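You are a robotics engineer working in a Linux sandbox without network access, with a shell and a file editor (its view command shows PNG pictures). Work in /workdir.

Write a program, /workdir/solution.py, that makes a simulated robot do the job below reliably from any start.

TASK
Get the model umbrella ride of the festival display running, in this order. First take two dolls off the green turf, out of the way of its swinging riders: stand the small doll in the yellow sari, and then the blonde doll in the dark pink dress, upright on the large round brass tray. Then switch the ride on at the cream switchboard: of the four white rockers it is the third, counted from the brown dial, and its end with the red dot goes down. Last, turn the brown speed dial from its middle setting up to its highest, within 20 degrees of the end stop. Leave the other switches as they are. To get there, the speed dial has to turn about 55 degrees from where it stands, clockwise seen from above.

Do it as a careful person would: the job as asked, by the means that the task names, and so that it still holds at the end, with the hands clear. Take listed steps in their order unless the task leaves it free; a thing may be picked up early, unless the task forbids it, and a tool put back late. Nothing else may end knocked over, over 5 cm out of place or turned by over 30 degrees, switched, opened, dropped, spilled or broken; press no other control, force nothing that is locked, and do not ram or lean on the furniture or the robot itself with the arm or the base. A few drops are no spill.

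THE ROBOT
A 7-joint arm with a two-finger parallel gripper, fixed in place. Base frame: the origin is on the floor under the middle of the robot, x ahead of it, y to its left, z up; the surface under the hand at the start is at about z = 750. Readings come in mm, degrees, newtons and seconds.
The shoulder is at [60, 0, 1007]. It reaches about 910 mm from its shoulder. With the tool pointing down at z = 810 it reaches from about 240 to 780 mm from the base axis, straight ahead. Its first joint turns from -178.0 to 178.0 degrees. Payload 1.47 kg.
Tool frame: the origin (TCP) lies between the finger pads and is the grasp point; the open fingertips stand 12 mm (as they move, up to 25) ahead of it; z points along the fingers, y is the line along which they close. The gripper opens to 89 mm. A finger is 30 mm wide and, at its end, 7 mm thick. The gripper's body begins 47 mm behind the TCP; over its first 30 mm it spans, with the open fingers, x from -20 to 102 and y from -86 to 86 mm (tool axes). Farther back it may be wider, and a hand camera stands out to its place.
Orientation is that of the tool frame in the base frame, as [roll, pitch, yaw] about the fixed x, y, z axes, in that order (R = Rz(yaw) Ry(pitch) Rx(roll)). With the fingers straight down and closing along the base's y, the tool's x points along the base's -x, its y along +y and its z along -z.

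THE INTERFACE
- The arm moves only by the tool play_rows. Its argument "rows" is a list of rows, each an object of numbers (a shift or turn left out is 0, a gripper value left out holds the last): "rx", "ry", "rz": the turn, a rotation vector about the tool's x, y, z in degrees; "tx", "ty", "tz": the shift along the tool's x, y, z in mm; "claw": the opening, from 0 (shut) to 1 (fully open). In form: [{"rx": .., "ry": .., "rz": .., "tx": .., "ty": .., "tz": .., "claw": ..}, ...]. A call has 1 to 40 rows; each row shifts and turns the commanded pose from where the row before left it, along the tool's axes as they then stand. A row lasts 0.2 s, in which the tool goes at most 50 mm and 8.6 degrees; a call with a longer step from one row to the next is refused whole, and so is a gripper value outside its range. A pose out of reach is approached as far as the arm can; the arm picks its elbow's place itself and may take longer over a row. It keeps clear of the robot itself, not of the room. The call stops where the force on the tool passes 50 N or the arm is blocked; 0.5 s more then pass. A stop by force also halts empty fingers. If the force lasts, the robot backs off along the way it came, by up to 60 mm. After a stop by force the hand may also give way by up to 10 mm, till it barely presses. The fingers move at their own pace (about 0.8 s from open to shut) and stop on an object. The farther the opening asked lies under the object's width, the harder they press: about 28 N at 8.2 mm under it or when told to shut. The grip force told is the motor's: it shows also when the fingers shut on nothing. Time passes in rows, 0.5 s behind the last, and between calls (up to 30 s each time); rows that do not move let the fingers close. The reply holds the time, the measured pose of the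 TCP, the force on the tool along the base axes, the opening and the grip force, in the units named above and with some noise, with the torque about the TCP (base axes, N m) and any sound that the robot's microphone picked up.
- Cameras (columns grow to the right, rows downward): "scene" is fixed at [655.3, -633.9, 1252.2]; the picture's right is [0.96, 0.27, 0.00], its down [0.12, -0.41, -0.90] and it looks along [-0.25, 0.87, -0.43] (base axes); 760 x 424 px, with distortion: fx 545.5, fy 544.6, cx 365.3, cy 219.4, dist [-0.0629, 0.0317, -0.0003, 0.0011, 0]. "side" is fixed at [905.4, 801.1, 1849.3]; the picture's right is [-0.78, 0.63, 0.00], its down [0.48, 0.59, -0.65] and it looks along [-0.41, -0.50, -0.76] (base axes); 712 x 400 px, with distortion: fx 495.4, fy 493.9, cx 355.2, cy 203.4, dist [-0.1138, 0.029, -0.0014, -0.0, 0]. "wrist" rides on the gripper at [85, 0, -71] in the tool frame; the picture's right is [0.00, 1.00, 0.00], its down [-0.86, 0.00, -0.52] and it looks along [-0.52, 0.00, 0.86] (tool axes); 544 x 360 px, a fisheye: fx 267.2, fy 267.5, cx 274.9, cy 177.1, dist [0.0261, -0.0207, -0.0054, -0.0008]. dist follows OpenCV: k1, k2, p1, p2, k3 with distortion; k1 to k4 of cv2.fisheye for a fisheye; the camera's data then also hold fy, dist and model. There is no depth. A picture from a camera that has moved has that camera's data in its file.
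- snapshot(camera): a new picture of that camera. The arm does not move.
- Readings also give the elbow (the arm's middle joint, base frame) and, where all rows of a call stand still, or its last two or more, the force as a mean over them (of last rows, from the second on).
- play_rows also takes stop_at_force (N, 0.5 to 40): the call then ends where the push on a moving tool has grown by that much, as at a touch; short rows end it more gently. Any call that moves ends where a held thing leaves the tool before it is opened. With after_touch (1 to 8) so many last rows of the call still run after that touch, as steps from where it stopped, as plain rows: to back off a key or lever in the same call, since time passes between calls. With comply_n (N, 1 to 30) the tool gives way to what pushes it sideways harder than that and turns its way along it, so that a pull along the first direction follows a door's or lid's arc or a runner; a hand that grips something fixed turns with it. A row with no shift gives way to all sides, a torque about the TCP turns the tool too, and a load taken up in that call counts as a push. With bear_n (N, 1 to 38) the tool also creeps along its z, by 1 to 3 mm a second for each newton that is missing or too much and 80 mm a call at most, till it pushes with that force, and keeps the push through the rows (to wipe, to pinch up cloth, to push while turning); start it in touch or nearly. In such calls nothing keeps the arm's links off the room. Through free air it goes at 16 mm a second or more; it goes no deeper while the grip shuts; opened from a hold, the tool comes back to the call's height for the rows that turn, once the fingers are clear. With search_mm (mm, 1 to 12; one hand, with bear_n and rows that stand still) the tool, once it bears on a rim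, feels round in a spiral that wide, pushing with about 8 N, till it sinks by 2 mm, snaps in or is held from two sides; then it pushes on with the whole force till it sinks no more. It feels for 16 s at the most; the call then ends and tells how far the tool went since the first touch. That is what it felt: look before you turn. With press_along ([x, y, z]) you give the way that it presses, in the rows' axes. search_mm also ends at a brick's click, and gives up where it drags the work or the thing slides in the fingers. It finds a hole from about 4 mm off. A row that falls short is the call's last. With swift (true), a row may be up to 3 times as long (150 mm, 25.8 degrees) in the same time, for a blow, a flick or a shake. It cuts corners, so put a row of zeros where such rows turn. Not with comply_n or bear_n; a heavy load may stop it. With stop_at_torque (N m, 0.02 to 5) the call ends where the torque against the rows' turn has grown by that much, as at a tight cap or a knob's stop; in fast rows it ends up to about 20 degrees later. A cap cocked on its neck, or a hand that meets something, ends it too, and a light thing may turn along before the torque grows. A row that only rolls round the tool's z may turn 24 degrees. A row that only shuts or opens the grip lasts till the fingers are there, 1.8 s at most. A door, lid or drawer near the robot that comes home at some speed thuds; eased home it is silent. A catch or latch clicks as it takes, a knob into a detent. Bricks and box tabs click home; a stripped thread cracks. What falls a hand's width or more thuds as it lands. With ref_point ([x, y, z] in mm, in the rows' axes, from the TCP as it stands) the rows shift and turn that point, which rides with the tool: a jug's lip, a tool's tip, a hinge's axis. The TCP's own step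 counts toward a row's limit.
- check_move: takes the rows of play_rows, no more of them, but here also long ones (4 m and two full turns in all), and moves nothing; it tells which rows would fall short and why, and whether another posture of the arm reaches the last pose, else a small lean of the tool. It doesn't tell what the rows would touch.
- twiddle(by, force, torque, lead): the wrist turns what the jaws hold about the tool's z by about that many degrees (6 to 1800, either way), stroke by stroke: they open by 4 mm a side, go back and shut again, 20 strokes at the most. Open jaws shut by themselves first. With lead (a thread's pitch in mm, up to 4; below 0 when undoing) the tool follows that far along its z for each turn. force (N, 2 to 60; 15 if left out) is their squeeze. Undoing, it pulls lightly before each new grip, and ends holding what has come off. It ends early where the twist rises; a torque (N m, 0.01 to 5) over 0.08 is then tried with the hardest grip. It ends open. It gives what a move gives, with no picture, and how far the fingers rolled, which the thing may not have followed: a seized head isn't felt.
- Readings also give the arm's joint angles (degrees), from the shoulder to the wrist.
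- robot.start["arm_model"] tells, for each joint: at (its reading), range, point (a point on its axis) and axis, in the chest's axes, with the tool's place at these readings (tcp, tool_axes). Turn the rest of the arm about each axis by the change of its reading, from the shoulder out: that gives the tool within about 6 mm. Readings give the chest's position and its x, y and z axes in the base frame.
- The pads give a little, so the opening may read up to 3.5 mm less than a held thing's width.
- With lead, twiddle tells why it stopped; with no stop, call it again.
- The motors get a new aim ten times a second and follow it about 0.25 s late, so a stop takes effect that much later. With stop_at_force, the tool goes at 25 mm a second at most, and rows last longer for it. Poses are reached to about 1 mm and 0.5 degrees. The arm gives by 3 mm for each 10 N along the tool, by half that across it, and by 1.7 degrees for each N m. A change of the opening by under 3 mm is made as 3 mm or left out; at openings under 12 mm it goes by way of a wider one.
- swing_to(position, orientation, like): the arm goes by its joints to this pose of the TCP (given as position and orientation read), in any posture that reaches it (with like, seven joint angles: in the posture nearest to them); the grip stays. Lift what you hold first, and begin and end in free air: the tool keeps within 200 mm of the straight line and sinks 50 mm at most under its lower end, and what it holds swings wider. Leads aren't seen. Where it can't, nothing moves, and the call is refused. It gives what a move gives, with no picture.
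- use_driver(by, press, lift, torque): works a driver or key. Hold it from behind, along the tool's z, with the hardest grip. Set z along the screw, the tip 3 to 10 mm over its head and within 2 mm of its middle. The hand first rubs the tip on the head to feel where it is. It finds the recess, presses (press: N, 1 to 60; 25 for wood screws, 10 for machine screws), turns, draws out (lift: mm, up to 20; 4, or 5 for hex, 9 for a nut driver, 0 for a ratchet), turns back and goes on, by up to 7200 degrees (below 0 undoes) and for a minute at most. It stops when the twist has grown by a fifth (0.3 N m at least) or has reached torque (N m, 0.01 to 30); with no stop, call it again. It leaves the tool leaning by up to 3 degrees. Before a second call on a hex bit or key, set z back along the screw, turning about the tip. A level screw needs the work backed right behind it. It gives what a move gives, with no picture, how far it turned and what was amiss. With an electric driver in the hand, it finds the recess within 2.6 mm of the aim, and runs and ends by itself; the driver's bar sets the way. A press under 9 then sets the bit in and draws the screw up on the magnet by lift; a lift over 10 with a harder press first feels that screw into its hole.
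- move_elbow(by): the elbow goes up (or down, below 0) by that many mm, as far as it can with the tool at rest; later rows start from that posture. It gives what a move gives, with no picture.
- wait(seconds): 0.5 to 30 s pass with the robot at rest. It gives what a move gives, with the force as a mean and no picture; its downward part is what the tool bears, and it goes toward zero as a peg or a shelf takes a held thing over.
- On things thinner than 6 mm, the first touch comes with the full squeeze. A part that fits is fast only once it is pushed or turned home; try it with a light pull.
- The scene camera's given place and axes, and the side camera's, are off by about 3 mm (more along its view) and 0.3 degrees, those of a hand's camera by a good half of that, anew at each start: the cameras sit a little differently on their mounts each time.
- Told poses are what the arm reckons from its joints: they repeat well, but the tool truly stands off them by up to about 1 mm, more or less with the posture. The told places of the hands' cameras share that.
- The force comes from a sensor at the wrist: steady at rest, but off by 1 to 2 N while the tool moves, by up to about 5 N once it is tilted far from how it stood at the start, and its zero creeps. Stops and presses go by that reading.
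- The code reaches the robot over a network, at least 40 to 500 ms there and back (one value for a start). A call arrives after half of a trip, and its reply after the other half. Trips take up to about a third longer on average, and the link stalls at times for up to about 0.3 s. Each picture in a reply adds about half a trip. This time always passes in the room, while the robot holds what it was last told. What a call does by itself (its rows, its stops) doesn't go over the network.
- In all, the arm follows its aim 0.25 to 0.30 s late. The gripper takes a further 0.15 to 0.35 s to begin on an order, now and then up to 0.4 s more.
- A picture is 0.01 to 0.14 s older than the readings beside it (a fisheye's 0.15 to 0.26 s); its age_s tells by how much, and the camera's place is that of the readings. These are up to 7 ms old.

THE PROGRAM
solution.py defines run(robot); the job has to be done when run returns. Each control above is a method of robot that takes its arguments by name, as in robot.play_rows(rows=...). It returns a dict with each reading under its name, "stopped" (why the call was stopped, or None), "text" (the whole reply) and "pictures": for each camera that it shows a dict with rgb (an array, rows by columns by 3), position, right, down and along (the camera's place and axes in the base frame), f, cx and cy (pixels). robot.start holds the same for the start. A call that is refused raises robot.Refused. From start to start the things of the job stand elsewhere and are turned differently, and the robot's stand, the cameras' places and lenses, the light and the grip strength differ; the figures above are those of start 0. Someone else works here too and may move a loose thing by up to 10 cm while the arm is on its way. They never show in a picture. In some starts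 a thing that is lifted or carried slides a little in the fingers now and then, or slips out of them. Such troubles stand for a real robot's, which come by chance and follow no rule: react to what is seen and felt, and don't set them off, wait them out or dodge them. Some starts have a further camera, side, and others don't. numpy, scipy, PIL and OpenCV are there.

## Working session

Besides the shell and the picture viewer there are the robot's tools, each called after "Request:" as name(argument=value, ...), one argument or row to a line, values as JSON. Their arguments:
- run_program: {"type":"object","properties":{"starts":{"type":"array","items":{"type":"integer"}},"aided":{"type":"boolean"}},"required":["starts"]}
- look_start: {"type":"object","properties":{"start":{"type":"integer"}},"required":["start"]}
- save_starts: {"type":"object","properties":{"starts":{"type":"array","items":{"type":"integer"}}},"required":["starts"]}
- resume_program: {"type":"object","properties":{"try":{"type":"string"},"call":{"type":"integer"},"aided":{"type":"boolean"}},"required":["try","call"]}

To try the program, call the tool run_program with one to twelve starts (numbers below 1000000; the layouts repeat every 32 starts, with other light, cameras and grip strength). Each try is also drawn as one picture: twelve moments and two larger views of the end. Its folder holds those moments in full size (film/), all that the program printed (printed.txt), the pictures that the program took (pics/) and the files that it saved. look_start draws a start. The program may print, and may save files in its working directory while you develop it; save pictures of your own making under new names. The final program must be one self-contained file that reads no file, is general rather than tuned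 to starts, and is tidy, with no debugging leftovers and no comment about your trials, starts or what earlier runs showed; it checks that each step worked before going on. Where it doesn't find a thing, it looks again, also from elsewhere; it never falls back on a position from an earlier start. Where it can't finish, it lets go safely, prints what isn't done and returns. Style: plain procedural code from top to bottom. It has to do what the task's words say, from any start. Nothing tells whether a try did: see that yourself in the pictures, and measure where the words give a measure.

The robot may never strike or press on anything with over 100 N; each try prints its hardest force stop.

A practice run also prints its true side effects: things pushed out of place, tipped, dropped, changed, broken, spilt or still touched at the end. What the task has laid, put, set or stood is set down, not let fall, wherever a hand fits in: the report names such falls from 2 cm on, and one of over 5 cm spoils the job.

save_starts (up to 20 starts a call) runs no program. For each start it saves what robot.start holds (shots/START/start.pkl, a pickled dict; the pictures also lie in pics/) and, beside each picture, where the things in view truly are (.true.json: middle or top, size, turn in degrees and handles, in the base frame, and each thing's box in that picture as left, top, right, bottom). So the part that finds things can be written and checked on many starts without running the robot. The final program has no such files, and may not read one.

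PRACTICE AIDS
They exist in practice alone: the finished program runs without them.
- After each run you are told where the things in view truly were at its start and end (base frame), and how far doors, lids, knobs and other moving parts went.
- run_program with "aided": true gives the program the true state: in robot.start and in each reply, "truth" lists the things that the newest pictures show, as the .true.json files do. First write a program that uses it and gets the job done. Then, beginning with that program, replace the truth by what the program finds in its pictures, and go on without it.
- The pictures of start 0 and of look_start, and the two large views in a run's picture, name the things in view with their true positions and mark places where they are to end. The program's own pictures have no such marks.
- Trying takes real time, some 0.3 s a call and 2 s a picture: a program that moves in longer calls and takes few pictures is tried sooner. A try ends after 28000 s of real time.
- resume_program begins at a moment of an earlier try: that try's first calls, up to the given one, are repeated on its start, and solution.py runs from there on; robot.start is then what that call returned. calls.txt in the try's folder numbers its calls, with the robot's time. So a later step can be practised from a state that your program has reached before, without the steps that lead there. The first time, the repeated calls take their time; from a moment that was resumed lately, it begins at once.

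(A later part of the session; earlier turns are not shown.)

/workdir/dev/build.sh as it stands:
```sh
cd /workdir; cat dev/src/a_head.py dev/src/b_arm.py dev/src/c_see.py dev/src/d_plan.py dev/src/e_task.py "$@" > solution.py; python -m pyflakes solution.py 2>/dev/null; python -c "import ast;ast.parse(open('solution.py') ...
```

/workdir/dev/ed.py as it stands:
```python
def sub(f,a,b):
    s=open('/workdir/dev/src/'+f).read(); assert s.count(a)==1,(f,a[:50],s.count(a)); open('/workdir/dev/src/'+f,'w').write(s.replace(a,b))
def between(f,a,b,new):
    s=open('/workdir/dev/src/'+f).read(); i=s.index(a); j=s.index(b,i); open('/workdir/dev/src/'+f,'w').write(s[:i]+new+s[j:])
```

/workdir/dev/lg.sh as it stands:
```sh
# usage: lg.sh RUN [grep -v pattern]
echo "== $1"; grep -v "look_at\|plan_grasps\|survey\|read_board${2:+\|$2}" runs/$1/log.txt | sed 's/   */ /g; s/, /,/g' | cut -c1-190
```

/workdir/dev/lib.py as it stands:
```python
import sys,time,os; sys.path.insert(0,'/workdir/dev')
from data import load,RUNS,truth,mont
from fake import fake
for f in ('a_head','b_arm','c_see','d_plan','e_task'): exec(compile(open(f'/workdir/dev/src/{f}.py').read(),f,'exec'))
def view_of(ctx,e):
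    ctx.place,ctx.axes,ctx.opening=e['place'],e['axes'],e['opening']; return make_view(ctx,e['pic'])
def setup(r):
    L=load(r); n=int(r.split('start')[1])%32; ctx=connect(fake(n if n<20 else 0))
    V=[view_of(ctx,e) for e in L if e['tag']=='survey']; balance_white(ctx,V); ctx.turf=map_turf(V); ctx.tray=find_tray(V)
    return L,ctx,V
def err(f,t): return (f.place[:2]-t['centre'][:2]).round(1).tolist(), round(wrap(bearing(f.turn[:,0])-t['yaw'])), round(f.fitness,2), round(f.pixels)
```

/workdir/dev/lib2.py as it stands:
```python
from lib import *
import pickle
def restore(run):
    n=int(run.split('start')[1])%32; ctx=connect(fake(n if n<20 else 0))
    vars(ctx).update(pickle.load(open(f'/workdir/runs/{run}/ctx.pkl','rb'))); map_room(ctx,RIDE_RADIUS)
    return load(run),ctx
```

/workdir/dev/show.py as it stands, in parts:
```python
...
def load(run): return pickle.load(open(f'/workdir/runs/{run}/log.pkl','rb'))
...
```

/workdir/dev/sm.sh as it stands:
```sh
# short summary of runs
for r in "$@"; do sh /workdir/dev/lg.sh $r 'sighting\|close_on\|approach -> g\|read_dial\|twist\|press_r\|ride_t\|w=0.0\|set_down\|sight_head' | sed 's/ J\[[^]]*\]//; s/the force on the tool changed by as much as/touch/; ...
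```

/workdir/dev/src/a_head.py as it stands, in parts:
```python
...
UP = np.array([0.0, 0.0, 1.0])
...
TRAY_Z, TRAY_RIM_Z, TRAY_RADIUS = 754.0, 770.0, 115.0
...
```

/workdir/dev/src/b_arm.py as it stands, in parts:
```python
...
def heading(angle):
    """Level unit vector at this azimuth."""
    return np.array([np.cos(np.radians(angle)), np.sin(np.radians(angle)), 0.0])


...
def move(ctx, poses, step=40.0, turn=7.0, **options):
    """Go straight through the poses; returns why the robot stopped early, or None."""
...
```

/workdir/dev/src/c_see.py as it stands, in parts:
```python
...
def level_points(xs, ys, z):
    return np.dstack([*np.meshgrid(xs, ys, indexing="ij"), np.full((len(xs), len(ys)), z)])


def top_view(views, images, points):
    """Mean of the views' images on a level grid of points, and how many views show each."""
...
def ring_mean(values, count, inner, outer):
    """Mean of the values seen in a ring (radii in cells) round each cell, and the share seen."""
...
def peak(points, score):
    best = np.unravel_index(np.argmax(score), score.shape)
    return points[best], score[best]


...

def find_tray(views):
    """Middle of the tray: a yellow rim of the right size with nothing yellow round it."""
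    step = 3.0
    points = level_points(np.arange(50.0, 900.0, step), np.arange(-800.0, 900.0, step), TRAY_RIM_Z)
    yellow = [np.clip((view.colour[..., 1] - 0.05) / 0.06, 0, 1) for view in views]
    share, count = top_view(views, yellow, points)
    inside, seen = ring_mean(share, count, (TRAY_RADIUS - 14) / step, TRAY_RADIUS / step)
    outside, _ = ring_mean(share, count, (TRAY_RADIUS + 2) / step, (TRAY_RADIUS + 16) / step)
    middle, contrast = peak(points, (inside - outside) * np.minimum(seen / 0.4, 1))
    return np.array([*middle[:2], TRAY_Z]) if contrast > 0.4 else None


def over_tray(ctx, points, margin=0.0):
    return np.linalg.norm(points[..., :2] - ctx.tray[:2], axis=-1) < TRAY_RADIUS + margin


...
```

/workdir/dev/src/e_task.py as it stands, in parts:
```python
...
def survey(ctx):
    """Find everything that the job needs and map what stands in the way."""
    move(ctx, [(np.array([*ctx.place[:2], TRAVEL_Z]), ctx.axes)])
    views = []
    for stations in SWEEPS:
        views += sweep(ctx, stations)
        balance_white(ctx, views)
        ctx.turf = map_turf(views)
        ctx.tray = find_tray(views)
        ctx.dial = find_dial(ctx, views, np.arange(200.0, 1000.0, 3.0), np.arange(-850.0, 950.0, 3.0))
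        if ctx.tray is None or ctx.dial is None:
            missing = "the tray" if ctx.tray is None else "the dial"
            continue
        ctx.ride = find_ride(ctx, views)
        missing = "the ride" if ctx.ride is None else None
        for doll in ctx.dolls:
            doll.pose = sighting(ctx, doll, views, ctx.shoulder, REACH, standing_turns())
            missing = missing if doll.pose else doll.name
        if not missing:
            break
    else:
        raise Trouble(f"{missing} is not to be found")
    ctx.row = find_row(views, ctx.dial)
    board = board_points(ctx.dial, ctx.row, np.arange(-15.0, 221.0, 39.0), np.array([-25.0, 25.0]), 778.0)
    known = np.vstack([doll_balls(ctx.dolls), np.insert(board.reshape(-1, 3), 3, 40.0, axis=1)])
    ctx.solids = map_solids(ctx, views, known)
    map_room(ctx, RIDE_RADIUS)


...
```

Request:
resume_program(
  try="021_start11",
  call=146,
  aided=true,
)

```text
start 11: the program ran to its end; ended at 295 s after 7 calls; force stops 0; side effects: switch umbrella is still touched; picture: runs/022_start11/film.png
truly, at the start (base frame, mm): yellow sari doll middle [683.0, 171.0, 841.0], turned 97.0 degrees; large brass tray middle [337.0, 98.0, 760.0], turned -122.0 degrees; blonde doll middle [893.0, -22.0, 842.0], turned 71.0 degrees; umbrella switch middle [574.0, -332.0, 802.0], turned to -0.0 degrees (shut 0.0, open 24.0); speed dial middle [575.0, -493.0, 813.0], turned to 60.0 degrees (shut 0.0, open 120.0); small potted plant middle [573.0, 52.0, 825.0], turned -90.0 degrees; umbrella ride canopy middle [812.0, 119.0, 1041.0], turned to -0.0 degrees (shut 0.0, open 360.0); rose-frocked doll rider middle [756.0, 78.0, 868.0], turned to -0.0 degrees (shut -70.0, open 70.0); blue-frocked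 doll rider middle [756.0, 159.0, 868.0], turned to -0.0 degrees (shut -70.0, open 70.0); canopy tassel middle [851.0, 176.0, 1008.0], turned to -0.0 degrees (shut -60.0, open 60.0); canopy tassel middle [876.0, 144.0, 1008.0], turned to 0.0 degrees (shut -60.0, open 60.0)
truly, at the end (base frame, mm): yellow sari doll middle [330.0, 135.0, 839.0], turned 71.0 degrees; large brass tray middle [337.0, 98.0, 760.0], turned -122.0 degrees; blonde doll middle [344.0, 53.0, 840.0], turned 131.0 degrees; umbrella switch middle [575.0, -332.0, 802.0], turned to 24.0 degrees (shut 0.0, open 24.0); speed dial middle [575.0, -493.0, 813.0], turned to 60.0 degrees (shut 0.0, open 120.0); swing switch middle [574.0, -285.0, 802.0], turned to -0.0 degrees (shut 0.0, open 24.0); carousel switch middle [574.0, -379.0, 802.0], turned to -0.0 degrees (shut 0.0, open 24.0); lights switch middle [575.0, -426.0, 802.0], turned to 24.0 degrees (shut 0.0, open 24.0); small potted plant middle [573.0, 52.0, 825.0], turned -90.0 degrees; ride switchboard cord middle [569.0, -674.0, 765.0]; sponge middle [300.0, -540.0, 766.0]; grey-frocked doll rider middle [787.0, 46.0, 868.0], turned to 3.2 degrees (shut -70.0, open 70.0); blonde doll's right arm middle [378.0, 40.0, 849.0], turned to 61.9 degrees (shut 0.0, open 130.0); ride switchboard plug middle [595.0, -770.0, 835.0], turned -90.0 degrees
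truly, parts that move: umbrella switch turns from 0 (shut) to 24 (open) degrees: -0 at the start, -0 to 24 on the way, 24 at the end; speed dial turns from 0 (shut) to 120 (open) degrees: 60 at the start, 60 to 60 on the way, 60 at the end; umbrella ride canopy turns from 0 (shut) to 360 (open) degrees: -0 at the start, -0 to -0 on the way, -0 at the end; rose-frocked doll rider turns from -70 (shut) to 70 (open) degrees: -0 at the start, -0 to 2 on the way, 2 at the end; blue-frocked doll rider turns from -70 (shut) to 70 (open) degrees: -0 at the start, -0 to -0 on the way, -0 at the end; canopy tassel turns from -60 (shut) to 60 (open) degrees: -0 at the start, -0 to -0 on the way, -0 at the end; canopy tassel turns from -60 (shut) to 60 (open) degrees: 0 at the start, 0 to 0 on the way, 0 at the end; swing switch turns from 0 (shut) to 24 (open) degrees: -0 at the start, -0 to -0 on the way, -0 at the end
[592.5, -332.5, 838.0] [-0.1, 0.3, 0.0]
2.0 838.0 2.7 None None
2.0 837.8 5.6 None None
0 837.8 5.5 None None
2.0 836.1 3.7 None None
2.0 833.7 5.3 click None
2.0 833.7 7.5 None None
2.0 833.7 10.3 None None
```

```bash
cd /workdir/dev; python - <<'E'
from ed import *
between('e_task.py','    for depth in np.arange(2.0, 20.0, 1.5):','        if stopped or "click"','''    for _ in range(30):
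        stopped = move(ctx, [(ctx.place - 1.5 * UP, ctx.axes)], step=0.5)
''')
E
cat > t18.py <<'E'
from lib2 import *
import glob,re,os
def tray_scores(views):
    step = 3.0
    points = level_points(np.arange(50.0, 900.0, step), np.arange(-800.0, 900.0, step), TRAY_RIM_Z)
    yellow = [np.clip((view.colour[..., 1] - 0.05) / 0.06, 0, 1) for view in views]
    share, count = top_view(views, yellow, points)
    inside, seen = ring_mean(share, count, (TRAY_RADIUS - 14) / step, TRAY_RADIUS / step)
    outside, _ = ring_mean(share, count, (TRAY_RADIUS + 2) / step, (TRAY_RADIUS + 16) / step)
    return points,(inside - outside) * np.minimum(seen / 0.4, 1),seen
for d in sorted(glob.glob('/workdir/runs/021_*')+glob.glob('/workdir/runs/019_*')):
    run=os.path.basename(d); L,ctx=restore(run); out=[]; tr=None
    for i,e in enumerate(L):
        for t in e['truth'] or []:
            if t['name']=='large brass tray': tr=np.array(t['centre'])
        if i<8 or tr is None or e['opening']>80 or np.linalg.norm((e['place']-tr)[:2])>150: continue
        P,S,seen=tray_scores([view_of(ctx,e)]); m,s=peak(P,S); k=np.unravel_index(np.argmin(np.linalg.norm(P[...,:2]-tr[:2],axis=-1)),S.shape)
        out.append(f"{i}:e{np.linalg.norm((m-tr)[:2]):.0f}/s{s:.2f}/true{S[k]:.2f}/v{seen[k]:.2f}")
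    print(run,' '.join(out))
E
python t18.py
```

```text
019_start0 12:e1/s0.38/true0.38/v0.17 20:e1/s0.63/true0.63/v0.89
019_start10 12:e2/s0.66/true0.63/v0.78 20:e2/s0.87/true0.83/v0.53 21:e2/s0.90/true0.87/v0.43
019_start11 16:e4/s0.88/true0.85/v0.68 24:e4/s0.79/true0.75/v0.53
019_start12 12:e2/s0.69/true0.68/v0.82 20:e1/s0.59/true0.59/v0.42 21:e8/s0.49/true0.46/v0.31
019_start13 16:e0/s0.77/true0.77/v0.64 17:e2/s0.89/true0.83/v0.71 57:e2/s0.38/true0.37/v0.20 65:e2/s0.67/true0.62/v0.68
019_start9 16:e4/s0.28/true0.26/v0.15 24:e3/s0.68/true0.60/v0.76
021_start1 12:e3/s0.76/true0.76/v0.71 20:e3/s0.70/true0.69/v0.68 21:e3/s0.67/true0.66/v0.75
021_start11 12:e5/s0.80/true0.63/v0.57 20:e4/s0.71/true0.66/v0.45
021_start13 12:e3/s0.72/true0.69/v0.82 29:e2/s0.77/true0.70/v0.45 30:e30/s0.48/true0.26/v0.25 31:e4/s0.48/true0.39/v0.35 32:e6/s0.56/true0.54/v0.25
021_start14 12:e4/s0.72/true0.66/v0.81 20:e6/s0.76/true0.69/v0.66
021_start15 12:e2/s0.65/true0.60/v0.79 20:e4/s0.63/true0.63/v0.87
021_start16 12:e3/s0.79/true0.72/v0.74 20:e2/s0.75/true0.68/v0.73
```

```bash
cd /workdir/dev; python - <<'E'
from ed import *
between('c_see.py','def find_tray(','def over_tray','''def find_tray(views, known=None):
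    """Middle of the tray: a yellow rim of the right size with nothing yellow round it.

    A known middle is kept unless the views speak against it.
    """
    step = 3.0
    points = level_points(np.arange(50.0, 900.0, step), np.arange(-800.0, 900.0, step), TRAY_RIM_Z)
    yellow = [np.clip((view.colour[..., 1] - 0.05) / 0.06, 0, 1) for view in views]
    share, count = top_view(views, yellow, points)
    inside, seen = ring_mean(share, count, (TRAY_RADIUS - 14) / step, TRAY_RADIUS / step)
    outside, _ = ring_mean(share, count, (TRAY_RADIUS + 2) / step, (TRAY_RADIUS + 16) / step)
    contrast = (inside - outside) * np.minimum(seen / 0.4, 1)
    needed = 0.4
    if known is not None:
        away = np.linalg.norm(points[..., :2] - known[:2], axis=-1)
        needed = max(needed, 2.0 * contrast[away < 6.0].max())
        contrast = contrast * (away < 160.0)
    middle, best = peak(points, contrast)
    return np.array([*middle[:2], TRAY_Z]) if best > needed else known


''')
sub('e_task.py','''    tray = find_tray(views)
    if tray is None or not 12.0 < np.linalg.norm(tray - ctx.tray) < 200.0:
        return False
''','''    tray = find_tray(views, ctx.tray)
    if tray is ctx.tray:
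        return False
''')
E
cat > t19.py <<'E'
from lib2 import *
import glob,os
for d in sorted(glob.glob('/workdir/runs/0[12]*')):
    if not os.path.exists(d+'/log.pkl'): continue
    run=os.path.basename(d); L=load(run); first={}; moved={}
    for i,e in enumerate(L):
        for t in e.get('truth') or []:
            n=t['name']
            if 'rider' in n or 'tassel' in n or 'arm' in n or 'marigold' in n or 'pompon' in n or 'sari' in n or 'blonde' in n: continue
            c=np.array(t['centre']); first.setdefault(n,c)
            if np.linalg.norm(c-first[n])>8 and n not in moved: moved[n]=(i,(c-first[n]).tolist())
    if moved: print(run,moved)
# tray follow test
for run,i in (('021_start13',30),('021_start13',31),('021_start14',12),('019_start12',21),('021_start16',20)):
    L,ctx=restore(run); v=view_of(ctx,L[i]); tr=np.array([t['centre'] for t in L[i]['truth'] if t['name']=='large brass tray'][0])
    print(run,i,[int(np.linalg.norm((find_tray([v],tr+d*heading(a))-tr)[:2])) for d in (0,15,25,50,100) for a in (0,120,240)])
E
python t19.py
```

```text
010_start17 {'swing seat': (10, [69.0, -59.0, 28.0])}
019_start13 {'large brass tray': (16, [-9.0, -17.0, 0.0])}
019_start9 {'swing seat': (13, [-10.0, 94.0, -4.0])}
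021_start13 30 [0, 0, 0, 15, 29, 15, 25, 29, 29, 29, 29, 49, 29, 100, 29]
021_start13 31 [0, 0, 0, 15, 3, 15, 25, 3, 3, 3, 3, 3, 3, 100, 3]
021_start14 12 [0, 0, 0, 15, 15, 4, 4, 4, 4, 4, 4, 4, 4, 4, 4]
019_start12 21 [0, 0, 0, 8, 15, 15, 8, 25, 24, 50, 8, 8, 8, 8, 8]
021_start16 20 [0, 0, 0, 15, 15, 15, 2, 2, 2, 2, 2, 2, 2, 2, 2]
```

```bash
cd /workdir; sh dev/build.sh dev/spy.py; cp -r dev/src dev/src_v3
```

```text
(no output)
```

Request:
run_program(
  starts=[17,18,19,36,70,103,4105,77772],
  aided=true,
)

```text
start 17: the program ran to its end; ended at 289 s after 183 calls; force stops 0; side effects: none; picture: runs/023_start17/film.png
truly, at the start (base frame, mm): yellow sari doll middle [800.0, 305.0, 841.0], turned -68.0 degrees; large brass tray middle [383.0, -61.0, 760.0], turned -163.0 degrees; blonde doll middle [774.0, -307.0, 842.0], turned -55.0 degrees; umbrella switch middle [624.0, -282.0, 802.0], turned to -0.0 degrees (shut 0.0, open 24.0); speed dial middle [625.0, -443.0, 813.0], turned to 60.0 degrees (shut 0.0, open 120.0); small potted plant middle [623.0, -3.0, 825.0], turned -90.0 degrees
truly, at the end (base frame, mm): yellow sari doll middle [389.0, -13.0, 839.0], turned -153.0 degrees; large brass tray middle [383.0, -61.0, 760.0], turned -163.0 degrees; blonde doll middle [390.0, -111.0, 840.0], turned 95.0 degrees; umbrella switch middle [625.0, -282.0, 802.0], turned to 24.0 degrees (shut 0.0, open 24.0); speed dial middle [625.0, -443.0, 813.0], turned to 115.7 degrees (shut 0.0, open 120.0); blonde doll's right arm middle [410.0, -142.0, 849.0], turned to 61.9 degrees (shut 0.0, open 130.0); swing switch middle [624.0, -235.0, 802.0], turned to -0.0 degrees (shut 0.0, open 24.0); carousel switch middle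 [624.0, -329.0, 802.0], turned to -0.0 degrees (shut 0.0, open 24.0)
truly, parts that move: umbrella switch turns from 0 (shut) to 24 (open) degrees: -0 at the start, -0 to 24 on the way, 24 at the end; speed dial turns from 0 (shut) to 120 (open) degrees: 60 at the start, 60 to 115.7 on the way, 115.7 at the end; swing switch turns from 0 (shut) to 24 (open) degrees: -0 at the start, -0 to -0 on the way, -0 at the end; canopy tassel turns from -60 (shut) to 60 (open) degrees: 0 at the start, 0 to 0 on the way, 0 at the end; umbrella ride canopy turns from 0 (shut) to 360 (open) degrees: -0 at the start, -0 to 3109.7 on the way, 3109.7 at the end; blue-frocked doll rider turns from -70 (shut) to 70 (open) degrees: -0 at the start, -0 to 5.3 on the way, 3.2 at the end; rose-frocked doll rider turns from -70 (shut) to 70 (open) degrees: -0 at the start, -0 to 3.2 on the way, 3.2 at the end; black-hatted doll rider turns from -70 (shut) to 70 (open) degrees: 0 at the start, 0 to 3.6 on the way, 3.6 at the end
The job is done.

start 18: the program ran to its end; ended at 306 s after 181 calls; force stops 0; side effects: none; picture: runs/023_start18/film.png
truly, at the start (base frame, mm): yellow sari doll middle [596.0, 357.0, 841.0], turned 165.0 degrees; large brass tray middle [369.0, 278.0, 760.0], turned -12.0 degrees; blonde doll middle [865.0, 149.0, 842.0], turned 153.0 degrees; umbrella switch middle [574.0, -132.0, 802.0], turned to -0.0 degrees (shut 0.0, open 24.0); speed dial middle [575.0, -293.0, 813.0], turned to 60.0 degrees (shut 0.0, open 120.0); sponge middle [300.0, -340.0, 766.0]; lights switch middle [575.0, -226.0, 802.0], turned to 24.0 degrees (shut 0.0, open 24.0); carousel switch middle [574.0, -179.0, 802.0], turned to -0.0 degrees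 (shut 0.0, open 24.0); swing switch middle [574.0, -85.0, 802.0], turned to -0.0 degrees (shut 0.0, open 24.0); ride switchboard cord middle [569.0, -474.0, 765.0]; spray bottle trigger middle [412.0, -685.0, 975.0], turned to -0.0 degrees (shut 0.0, open 20.0); ride switchboard plug middle [595.0, -570.0, 835.0], turned -90.0 degrees; spray bottle middle [400.0, -650.0, 885.0], turned 110.0 degrees
truly, at the end (base frame, mm): yellow sari doll middle [361.0, 330.0, 839.0], turned -94.0 degrees; large brass tray middle [369.0, 278.0, 760.0], turned -12.0 degrees; blonde doll middle [396.0, 233.0, 840.0], turned -152.0 degrees; umbrella switch middle [575.0, -132.0, 802.0], turned to 24.0 degrees (shut 0.0, open 24.0); speed dial middle [575.0, -293.0, 813.0], turned to 114.1 degrees (shut 0.0, open 120.0); carousel switch middle [574.0, -179.0, 802.0], turned to -0.0 degrees (shut 0.0, open 24.0); lights switch middle [575.0, -226.0, 802.0], turned to 24.0 degrees (shut 0.0, open 24.0); swing switch middle [574.0, -85.0, 802.0], turned to -0.0 degrees (shut 0.0, open 24.0)
truly, parts that move: umbrella switch turns from 0 (shut) to 24 (open) degrees: -0 at the start, -0 to 24 on the way, 24 at the end; speed dial turns from 0 (shut) to 120 (open) degrees: 60 at the start, 60 to 114.1 on the way, 114.1 at the end; lights switch turns from 0 (shut) to 24 (open) degrees: 24 at the start, 24 to 24 on the way, 24 at the end; carousel switch turns from 0 (shut) to 24 (open) degrees: -0 at the start, -0 to -0 on the way, -0 at the end; swing switch turns from 0 (shut) to 24 (open) degrees: -0 at the start, -0 to -0 on the way, -0 at the end; spray bottle trigger turns from 0 (shut) to 20 (open) degrees: -0 at the start, -0 to -0 on the way, -0 at the end; canopy tassel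 turns from -60 (shut) to 60 (open) degrees: 0 at the start, 0 to 0 on the way, 0 at the end; umbrella ride canopy turns from 0 (shut) to 360 (open) degrees: -0 at the start, -0 to 2698.8 on the way, 2698.8 at the end
The job is done.

start 19: the program ran to its end; ended at 308 s after 192 calls; force stops 0; side effects: none; picture: runs/023_start19/film.png
truly, at the start (base frame, mm): yellow sari doll middle [662.0, 184.0, 841.0], turned -20.0 degrees; large brass tray middle [352.0, -212.0, 760.0], turned 105.0 degrees; blonde doll middle [889.0, -88.0, 842.0], turned -80.0 degrees; umbrella switch middle [574.0, -332.0, 802.0], turned to -0.0 degrees (shut 0.0, open 24.0); speed dial middle [575.0, -493.0, 813.0], turned to 60.0 degrees (shut 0.0, open 120.0); sponge middle [300.0, -540.0, 766.0]; carousel switch middle [574.0, -379.0, 802.0], turned to -0.0 degrees (shut 0.0, open 24.0); lights switch middle [575.0, -426.0, 802.0], turned to 24.0 degrees (shut 0.0, open 24.0); swing switch middle [574.0, -285.0, 802.0], turned to -0.0 degrees (shut 0.0, open 24.0)
truly, at the end (base frame, mm): yellow sari doll middle [306.0, -238.0, 839.0], turned 180.0 degrees; large brass tray middle [352.0, -212.0, 760.0], turned 105.0 degrees; blonde doll middle [391.0, -196.0, 840.0], turned 135.0 degrees; umbrella switch middle [575.0, -332.0, 802.0], turned to 24.0 degrees (shut 0.0, open 24.0); speed dial middle [575.0, -493.0, 813.0], turned to 114.1 degrees (shut 0.0, open 120.0); blonde doll's right arm middle [426.0, -206.0, 849.0], turned to 61.9 degrees (shut 0.0, open 130.0); blonde doll's left arm middle [377.0, -178.0, 839.0], turned to 6.0 degrees (shut 0.0, open 130.0); swing switch middle [574.0, -285.0, 802.0], turned to -0.0 degrees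 (shut 0.0, open 24.0); carousel switch middle [574.0, -379.0, 802.0], turned to -0.0 degrees (shut 0.0, open 24.0); lights switch middle [575.0, -426.0, 802.0], turned to 24.0 degrees (shut 0.0, open 24.0)
truly, parts that move: umbrella switch turns from 0 (shut) to 24 (open) degrees: -0 at the start, -0 to 24 on the way, 24 at the end; speed dial turns from 0 (shut) to 120 (open) degrees: 60 at the start, 60 to 114.1 on the way, 114.1 at the end; carousel switch turns from 0 (shut) to 24 (open) degrees: -0 at the start, -0 to -0 on the way, -0 at the end; lights switch turns from 0 (shut) to 24 (open) degrees: 24 at the start, 24 to 24 on the way, 24 at the end; swing switch turns from 0 (shut) to 24 (open) degrees: -0 at the start, -0 to -0 on the way, -0 at the end; canopy tassel turns from -60 (shut) to 60 (open) degrees: 0 at the start, 0 to 0 on the way, 0 at the end; umbrella ride canopy turns from 0 (shut) to 360 (open) degrees: -0 at the start, -0 to 2497.5 on the way, 2497.5 at the end; rose-frocked doll rider turns from -70 (shut) to 70 (open) degrees: -0 at the start, -0 to 9.5 on the way, 3.2 at the end
The job is done.

start 36: the program ran to its end; ended at 301 s after 185 calls; force stops 1, the hardest at 50 N; side effects: none; picture: runs/023_start36/film.png
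truly, at the start (base frame, mm): yellow sari doll middle [711.0, 444.0, 841.0], turned 100.0 degrees; large brass tray middle [357.0, -144.0, 760.0], turned -96.0 degrees; blonde doll middle [859.0, -115.0, 842.0], turned -80.0 degrees; umbrella switch middle [624.0, -282.0, 802.0], turned to -0.0 degrees (shut 0.0, open 24.0); speed dial middle [625.0, -443.0, 813.0], turned to 60.0 degrees (shut 0.0, open 120.0); swing switch middle [624.0, -235.0, 802.0], turned to -0.0 degrees (shut 0.0, open 24.0); carousel switch middle [624.0, -329.0, 802.0], turned to -0.0 degrees (shut 0.0, open 24.0); small potted plant middle [623.0, 35.0, 825.0], turned -90.0 degrees; lights switch middle [625.0, -376.0, 802.0], turned to 24.0 degrees (shut 0.0, open 24.0)
truly, at the end (base frame, mm): yellow sari doll middle [354.0, -182.0, 839.0], turned -82.0 degrees; large brass tray middle [357.0, -144.0, 760.0], turned -96.0 degrees; blonde doll middle [370.0, -102.0, 840.0], turned -170.0 degrees; umbrella switch middle [625.0, -282.0, 802.0], turned to 24.0 degrees (shut 0.0, open 24.0); speed dial middle [625.0, -443.0, 813.0], turned to 115.4 degrees (shut 0.0, open 120.0); blonde doll's right arm middle [399.0, -78.0, 849.0], turned to 61.9 degrees (shut 0.0, open 130.0); blonde doll's left arm middle [347.0, -102.0, 839.0], turned to 6.0 degrees (shut 0.0, open 130.0); swing switch middle [624.0, -235.0, 802.0], turned to -0.0 degrees (shut 0.0, open 24.0); carousel switch middle [624.0, -329.0, 802.0], turned to -0.0 degrees (shut 0.0, open 24.0)
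truly, parts that move: umbrella switch turns from 0 (shut) to 24 (open) degrees: -0 at the start, -0 to 24 on the way, 24 at the end; speed dial turns from 0 (shut) to 120 (open) degrees: 60 at the start, 60 to 115.4 on the way, 115.4 at the end; swing switch turns from 0 (shut) to 24 (open) degrees: -0 at the start, -0 to -0 on the way, -0 at the end; carousel switch turns from 0 (shut) to 24 (open) degrees: -0 at the start, -0 to -0 on the way, -0 at the end; lights switch turns from 0 (shut) to 24 (open) degrees: 24 at the start, 24 to 24 on the way, 24 at the end; umbrella ride canopy turns from 0 (shut) to 360 (open) degrees: -0 at the start, -0 to 2502.4 on the way, 2502.4 at the end; blue-frocked doll rider turns from -70 (shut) to 70 (open) degrees: -0 at the start, -0 to 3.2 on the way, 3.2 at the end; rose-frocked doll rider turns from -70 (shut) to 70 (open) degrees: -0 at the start, -1 to 3.2 on the way, 3.2 at the end
The job is done.

start 70: the program ran to its end; ended at 279 s after 184 calls; force stops 0; side effects: none; picture: runs/023_start70/film.png
truly, at the start (base frame, mm): yellow sari doll middle [609.0, 333.0, 841.0], turned 124.0 degrees; large brass tray middle [298.0, 103.0, 760.0], turned 177.0 degrees; blonde doll middle [779.0, 6.0, 842.0], turned 38.0 degrees; umbrella switch middle [574.0, -232.0, 802.0], turned to -0.0 degrees (shut 0.0, open 24.0); speed dial middle [575.0, -393.0, 813.0], turned to 60.0 degrees (shut 0.0, open 120.0); small potted plant middle [535.0, -14.0, 825.0], turned -90.0 degrees; swing switch middle [574.0, -185.0, 802.0], turned to -0.0 degrees (shut 0.0, open 24.0); carousel switch middle [574.0, -279.0, 802.0], turned to -0.0 degrees (shut 0.0, open 24.0); blonde doll's right arm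 middle [764.0, -28.0, 851.0], turned to 62.0 degrees (shut 0.0, open 130.0); lights switch middle [575.0, -326.0, 802.0], turned to 24.0 degrees (shut 0.0, open 24.0); canopy tassel middle [767.0, 167.0, 1005.0], turned to 0.0 degrees (shut -60.0, open 60.0); blonde doll's left arm middle [798.0, 17.0, 841.0], turned to 6.0 degrees (shut 0.0, open 130.0); rose-frocked doll rider middle [756.0, 178.0, 868.0], turned to -0.0 degrees (shut -70.0, open 70.0)
truly, at the end (base frame, mm): yellow sari doll middle [266.0, 150.0, 839.0], turned 17.0 degrees; large brass tray middle [298.0, 103.0, 760.0], turned 177.0 degrees; blonde doll middle [338.0, 73.0, 840.0], turned 143.0 degrees; umbrella switch middle [575.0, -232.0, 802.0], turned to 24.0 degrees (shut 0.0, open 24.0); speed dial middle [575.0, -393.0, 813.0], turned to 114.8 degrees (shut 0.0, open 120.0); carousel switch middle [574.0, -279.0, 802.0], turned to -0.0 degrees (shut 0.0, open 24.0); lights switch middle [575.0, -326.0, 802.0], turned to 24.0 degrees (shut 0.0, open 24.0); swing switch middle [574.0, -185.0, 802.0], turned to -0.0 degrees (shut 0.0, open 24.0); small potted plant middle [535.0, -14.0, 825.0], turned -90.0 degrees
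truly, parts that move: umbrella switch turns from 0 (shut) to 24 (open) degrees: -0 at the start, -0 to 24 on the way, 24 at the end; speed dial turns from 0 (shut) to 120 (open) degrees: 60 at the start, 60 to 114.8 on the way, 114.8 at the end; swing switch turns from 0 (shut) to 24 (open) degrees: -0 at the start, -0 to -0 on the way, -0 at the end; carousel switch turns from 0 (shut) to 24 (open) degrees: -0 at the start, -0 to -0 on the way, -0 at the end; blonde doll's right arm turns from 0 (shut) to 130 (open) degrees: 62 at the start, 61.9 to 62 on the way, 61.9 at the end; lights switch turns from 0 (shut) to 24 (open) degrees: 24 at the start, 24 to 24 on the way, 24 at the end; canopy tassel turns from -60 (shut) to 60 (open) degrees: 0 at the start, 0 to 2.2 on the way, 2.2 at the end; blonde doll's left arm turns from 0 (shut) to 130 (open) degrees: 6 at the start, 6 to 6 on the way, 6 at the end
The job is done.

start 103: the program ran to its end; ended at 475 s after 250 calls; force stops 0; side effects: none; picture: runs/023_start103/film.png
truly, at the start (base frame, mm): yellow sari doll middle [629.0, 541.0, 841.0], turned 128.0 degrees; large brass tray middle [338.0, 129.0, 760.0], turned -16.0 degrees; blonde doll middle [865.0, 137.0, 842.0], turned -35.0 degrees; umbrella switch middle [574.0, -32.0, 802.0], turned to -0.0 degrees (shut 0.0, open 24.0); speed dial middle [575.0, -193.0, 813.0], turned to 60.0 degrees (shut 0.0, open 120.0); small potted plant middle [573.0, 344.0, 825.0], turned -90.0 degrees; swing switch middle [574.0, 15.0, 802.0], turned to -0.0 degrees (shut 0.0, open 24.0)
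truly, at the end (base frame, mm): yellow sari doll middle [335.0, 142.0, 839.0], turned 55.0 degrees; large brass tray middle [338.0, 129.0, 760.0], turned -16.0 degrees; blonde doll middle [865.0, 137.0, 842.0], turned -35.0 degrees; umbrella switch middle [574.0, -32.0, 802.0], turned to -0.0 degrees (shut 0.0, open 24.0); speed dial middle [575.0, -193.0, 813.0], turned to 60.0 degrees (shut 0.0, open 120.0); swing switch middle [574.0, 15.0, 802.0], turned to -0.0 degrees (shut 0.0, open 24.0); carousel switch middle [574.0, -79.0, 802.0], turned to -0.0 degrees (shut 0.0, open 24.0); small potted plant middle [573.0, 344.0, 825.0], turned -90.0 degrees; lights switch middle [575.0, -126.0, 802.0], turned to 24.0 degrees (shut 0.0, open 24.0)
truly, parts that move: umbrella switch turns from 0 (shut) to 24 (open) degrees: -0 at the start, -0 to -0 on the way, -0 at the end; speed dial turns from 0 (shut) to 120 (open) degrees: 60 at the start, 60 to 60 on the way, 60 at the end; swing switch turns from 0 (shut) to 24 (open) degrees: -0 at the start, -0 to -0 on the way, -0 at the end; spray bottle trigger turns from 0 (shut) to 20 (open) degrees: -0 at the start, -0 to -0 on the way, -0 at the end; lights switch turns from 0 (shut) to 24 (open) degrees: 24 at the start, 24 to 24 on the way, 24 at the end; carousel switch turns from 0 (shut) to 24 (open) degrees: -0 at the start, -0 to -0 on the way, -0 at the end; canopy tassel turns from -60 (shut) to 60 (open) degrees: 0 at the start, 0 to 0 on the way, 0 at the end; umbrella ride canopy turns from 0 (shut) to 360 (open) degrees: -0 at the start, -0 to -0 on the way, -0 at the end
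While standing the blonde doll on the tray: there is no clear way to carry the blonde doll.
While standing the blonde doll on the tray: there is no clear way to carry the blonde doll.
While standing the blonde doll on the tray: there is no clear way to carry the blonde doll.
While standing the blonde doll on the tray: there is no clear way to carry the blonde doll.
Not done: standing the blonde doll on the tray; switching the ride on; turning the dial up; taking the hand clear.

start 4105: the program ran to its end; ended at 334 s after 177 calls; force stops 0; side effects: none; picture: runs/023_start4105/film.png
truly, at the start (base frame, mm): yellow sari doll middle [781.0, 266.0, 841.0], turned 158.0 degrees; large brass tray middle [330.0, -168.0, 760.0], turned 87.0 degrees; blonde doll middle [801.0, -354.0, 842.0], turned -169.0 degrees; umbrella switch middle [574.0, -332.0, 802.0], turned to -0.0 degrees (shut 0.0, open 24.0); speed dial middle [575.0, -493.0, 813.0], turned to 60.0 degrees (shut 0.0, open 120.0); swing switch middle [574.0, -285.0, 802.0], turned to -0.0 degrees (shut 0.0, open 24.0); carousel switch middle [574.0, -379.0, 802.0], turned to -0.0 degrees (shut 0.0, open 24.0); small potted plant middle [573.0, -84.0, 825.0], turned -90.0 degrees; lights switch middle [575.0, -426.0, 802.0], turned to 24.0 degrees (shut 0.0, open 24.0)
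truly, at the end (base frame, mm): yellow sari doll middle [297.0, -200.0, 839.0], turned 67.0 degrees; large brass tray middle [330.0, -168.0, 760.0], turned 87.0 degrees; blonde doll middle [362.0, -134.0, 840.0], turned -80.0 degrees; umbrella switch middle [575.0, -332.0, 802.0], turned to 24.0 degrees (shut 0.0, open 24.0); speed dial middle [575.0, -493.0, 813.0], turned to 114.6 degrees (shut 0.0, open 120.0); blonde doll's left arm middle [363.0, -157.0, 839.0], turned to 6.0 degrees (shut 0.0, open 130.0); blonde doll's right arm middle [339.0, -105.0, 849.0], turned to 61.9 degrees (shut 0.0, open 130.0); swing switch middle [574.0, -285.0, 802.0], turned to -0.0 degrees (shut 0.0, open 24.0); carousel switch middle [574.0, -379.0, 802.0], turned to -0.0 degrees (shut 0.0, open 24.0); lights switch middle [575.0, -426.0, 802.0], turned to 24.0 degrees (shut 0.0, open 24.0)
truly, parts that move: umbrella switch turns from 0 (shut) to 24 (open) degrees: -0 at the start, -0 to 24 on the way, 24 at the end; speed dial turns from 0 (shut) to 120 (open) degrees: 60 at the start, 60 to 114.6 on the way, 114.6 at the end; swing switch turns from 0 (shut) to 24 (open) degrees: -0 at the start, -0 to -0 on the way, -0 at the end; carousel switch turns from 0 (shut) to 24 (open) degrees: -0 at the start, -0 to -0 on the way, -0 at the end; lights switch turns from 0 (shut) to 24 (open) degrees: 24 at the start, 24 to 24 on the way, 24 at the end; canopy tassel turns from -60 (shut) to 60 (open) degrees: 0 at the start, 0 to 0 on the way, 0 at the end; umbrella ride canopy turns from 0 (shut) to 360 (open) degrees: -0 at the start, -0 to 3093.2 on the way, 3093.2 at the end; rose-frocked doll rider turns from -70 (shut) to 70 (open) degrees: -0 at the start, -0.8 to 3.2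 on the way, 3.2 at the end
The job is done.

start 77772: the program ran to its end; ended at 296 s after 189 calls; force stops 0; side effects: none; picture: runs/023_start77772/film.png
truly, at the start (base frame, mm): yellow sari doll middle [653.0, 468.0, 841.0], turned -121.0 degrees; large brass tray middle [300.0, 200.0, 760.0], turned 102.0 degrees; blonde doll middle [917.0, -96.0, 842.0], turned -158.0 degrees; umbrella switch middle [574.0, -132.0, 802.0], turned to -0.0 degrees (shut 0.0, open 24.0); speed dial middle [575.0, -293.0, 813.0], turned to 60.0 degrees (shut 0.0, open 120.0); sponge middle [300.0, -340.0, 766.0]; lights switch middle [575.0, -226.0, 802.0], turned to 24.0 degrees (shut 0.0, open 24.0); carousel switch middle [574.0, -179.0, 802.0], turned to -0.0 degrees (shut 0.0, open 24.0); swing switch middle [574.0, -85.0, 802.0], turned to -0.0 degrees (shut 0.0, open 24.0); ride switchboard cord middle [569.0, -474.0, 765.0]; ride switchboard plug middle [595.0, -570.0, 835.0], turned -90.0 degrees; spray bottle middle [400.0, -650.0, 885.0], turned 110.0 degrees
truly, at the end (base frame, mm): yellow sari doll middle [286.0, 245.0, 839.0], turned -2.0 degrees; large brass tray middle [300.0, 200.0, 760.0], turned 102.0 degrees; blonde doll middle [302.0, 144.0, 840.0], turned -22.0 degrees; umbrella switch middle [575.0, -132.0, 802.0], turned to 24.0 degrees (shut 0.0, open 24.0); speed dial middle [575.0, -293.0, 813.0], turned to 114.4 degrees (shut 0.0, open 120.0); carousel switch middle [574.0, -179.0, 802.0], turned to -0.0 degrees (shut 0.0, open 24.0); lights switch middle [575.0, -226.0, 802.0], turned to 24.0 degrees (shut 0.0, open 24.0); swing switch middle [574.0, -85.0, 802.0], turned to -0.0 degrees (shut 0.0,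 open 24.0)
truly, parts that move: umbrella switch turns from 0 (shut) to 24 (open) degrees: -0 at the start, -0 to 24 on the way, 24 at the end; speed dial turns from 0 (shut) to 120 (open) degrees: 60 at the start, 60 to 114.4 on the way, 114.4 at the end; lights switch turns from 0 (shut) to 24 (open) degrees: 24 at the start, 24 to 24 on the way, 24 at the end; carousel switch turns from 0 (shut) to 24 (open) degrees: -0 at the start, -0 to -0 on the way, -0 at the end; swing switch turns from 0 (shut) to 24 (open) degrees: -0 at the start, -0 to -0 on the way, -0 at the end; spray bottle trigger turns from 0 (shut) to 20 (open) degrees: -0 at the start, -0 to -0 on the way, -0 at the end; canopy tassel turns from -60 (shut) to 60 (open) degrees: 0 at the start, 0 to 0 on the way, 0 at the end; umbrella ride canopy turns from 0 (shut) to 360 (open) degrees: -0 at the start, -0 to 2512.5 on the way, 2512.5 at the end
The job is done.
```

```bash
cd /workdir; sh dev/sm.sh 023_start103 | grep -v "left the tool" | head -12; sh dev/sm.sh 023_start17 023_start18 023_start19 023_start36 023_start70 023_start4105 023_start77772 | grep "==\|carry\|follow\|False\|None$" | cut -c1-80 | sed 's/carry -> True//' | paste -sd' ' | sed 's/== /\n/g'; grep "limit at" runs/023_start36/log.txt | cut -c1-130
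```

```text
== 023_start103
 112.9 take -> True w23.9 g23.8 [ye 629,538,793 y128 t1]
 125.0 carry -> True w23.2 g23.6 [ye 317,162,778 y73 t18]
 133.1 ! call68 row 19: touch  z=894.3 w=23.6 [ye 317,163,745 y74 t18][bl 865,137,756 y-35 t0]
 221.2 take -> True w58.3 g27.2 [bl 867,139,793 y-35 t2]
 221.2 carry RAISED Trouble('there is no clear way to carry the blonde doll')
 228.0 ! call119 row 22: touch  z=901.6 w=58.3 [ye 335,142,754 y55 t0][bl 868,139,755 y-35 t2]
 302.8 take -> True w58.0 g27.8 [bl 867,139,794 y-35 t1]
 302.8 carry RAISED Trouble('there is no clear way to carry the blonde doll')
 309.6 ! call162 row 22: touch  z=901.3 w=58.0 [ye 335,142,754 y55 t0][bl 866,139,756 y-35 t1]
 377.5 take -> True w58.3 g27.2 [bl 867,139,793 y-35 t2]
 377.5 carry RAISED Trouble('there is no clear way to carry the blonde doll')

023_start17  102.9  w24.1 g23.7 [ye 396,-15,790 y-153 t4]  191.8  w58.4 g27.1 [bl 387,-110,798 y95 t1] 
023_start18  106.3  w22.8 g27.6 [ye 354,330,795 y-101 t3]  197.7  w58.0 g26.8 [bl 395,233,799 y-152 t1] 
023_start19  106.5  w29.2 g23.0 [ye 305,-244,797 y-169 t1]  200.3  w68.8 g26.9 [bl 390,-193,788 y132 t7]  201.4 follow_slide -> True [bl 391,-193,788 y132 t7]  203.4  w68.8 g26.8 [bl 387,-192,793 y132 t2] 
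023_start36  108.2  w32.1 g22.8 [ye 356,-190,796 y-84 t4]  201.7  w58.3 g27.1 [bl 369,-102,797 y-170 t0] 
023_start70  92.8  w22.4 g28.5 [ye 287,146,788 y25 t13]  173.9  w58.4 g26.6 [bl 337,72,796 y143 t1] 
023_start4105  121.6  w32.0 g22.7 [ye 291,-198,792 y56 t1]  221.9  w58.8 g26.2 [bl 368,-134,796 y-80 t4] 
023_start77772  97.5  w31.9 g20.2 [ye 287,251,793 y-2 t2]  194.3  w58.8 g22.0 [bl 304,149,799 y-23 t3]
  87.1     ! call55 row 2: the force on the tool passed its limit at 50 heard=None z=886.4 F=[0.8, -0.6, 0.5] w=40.8 [ye 707,440,7
```

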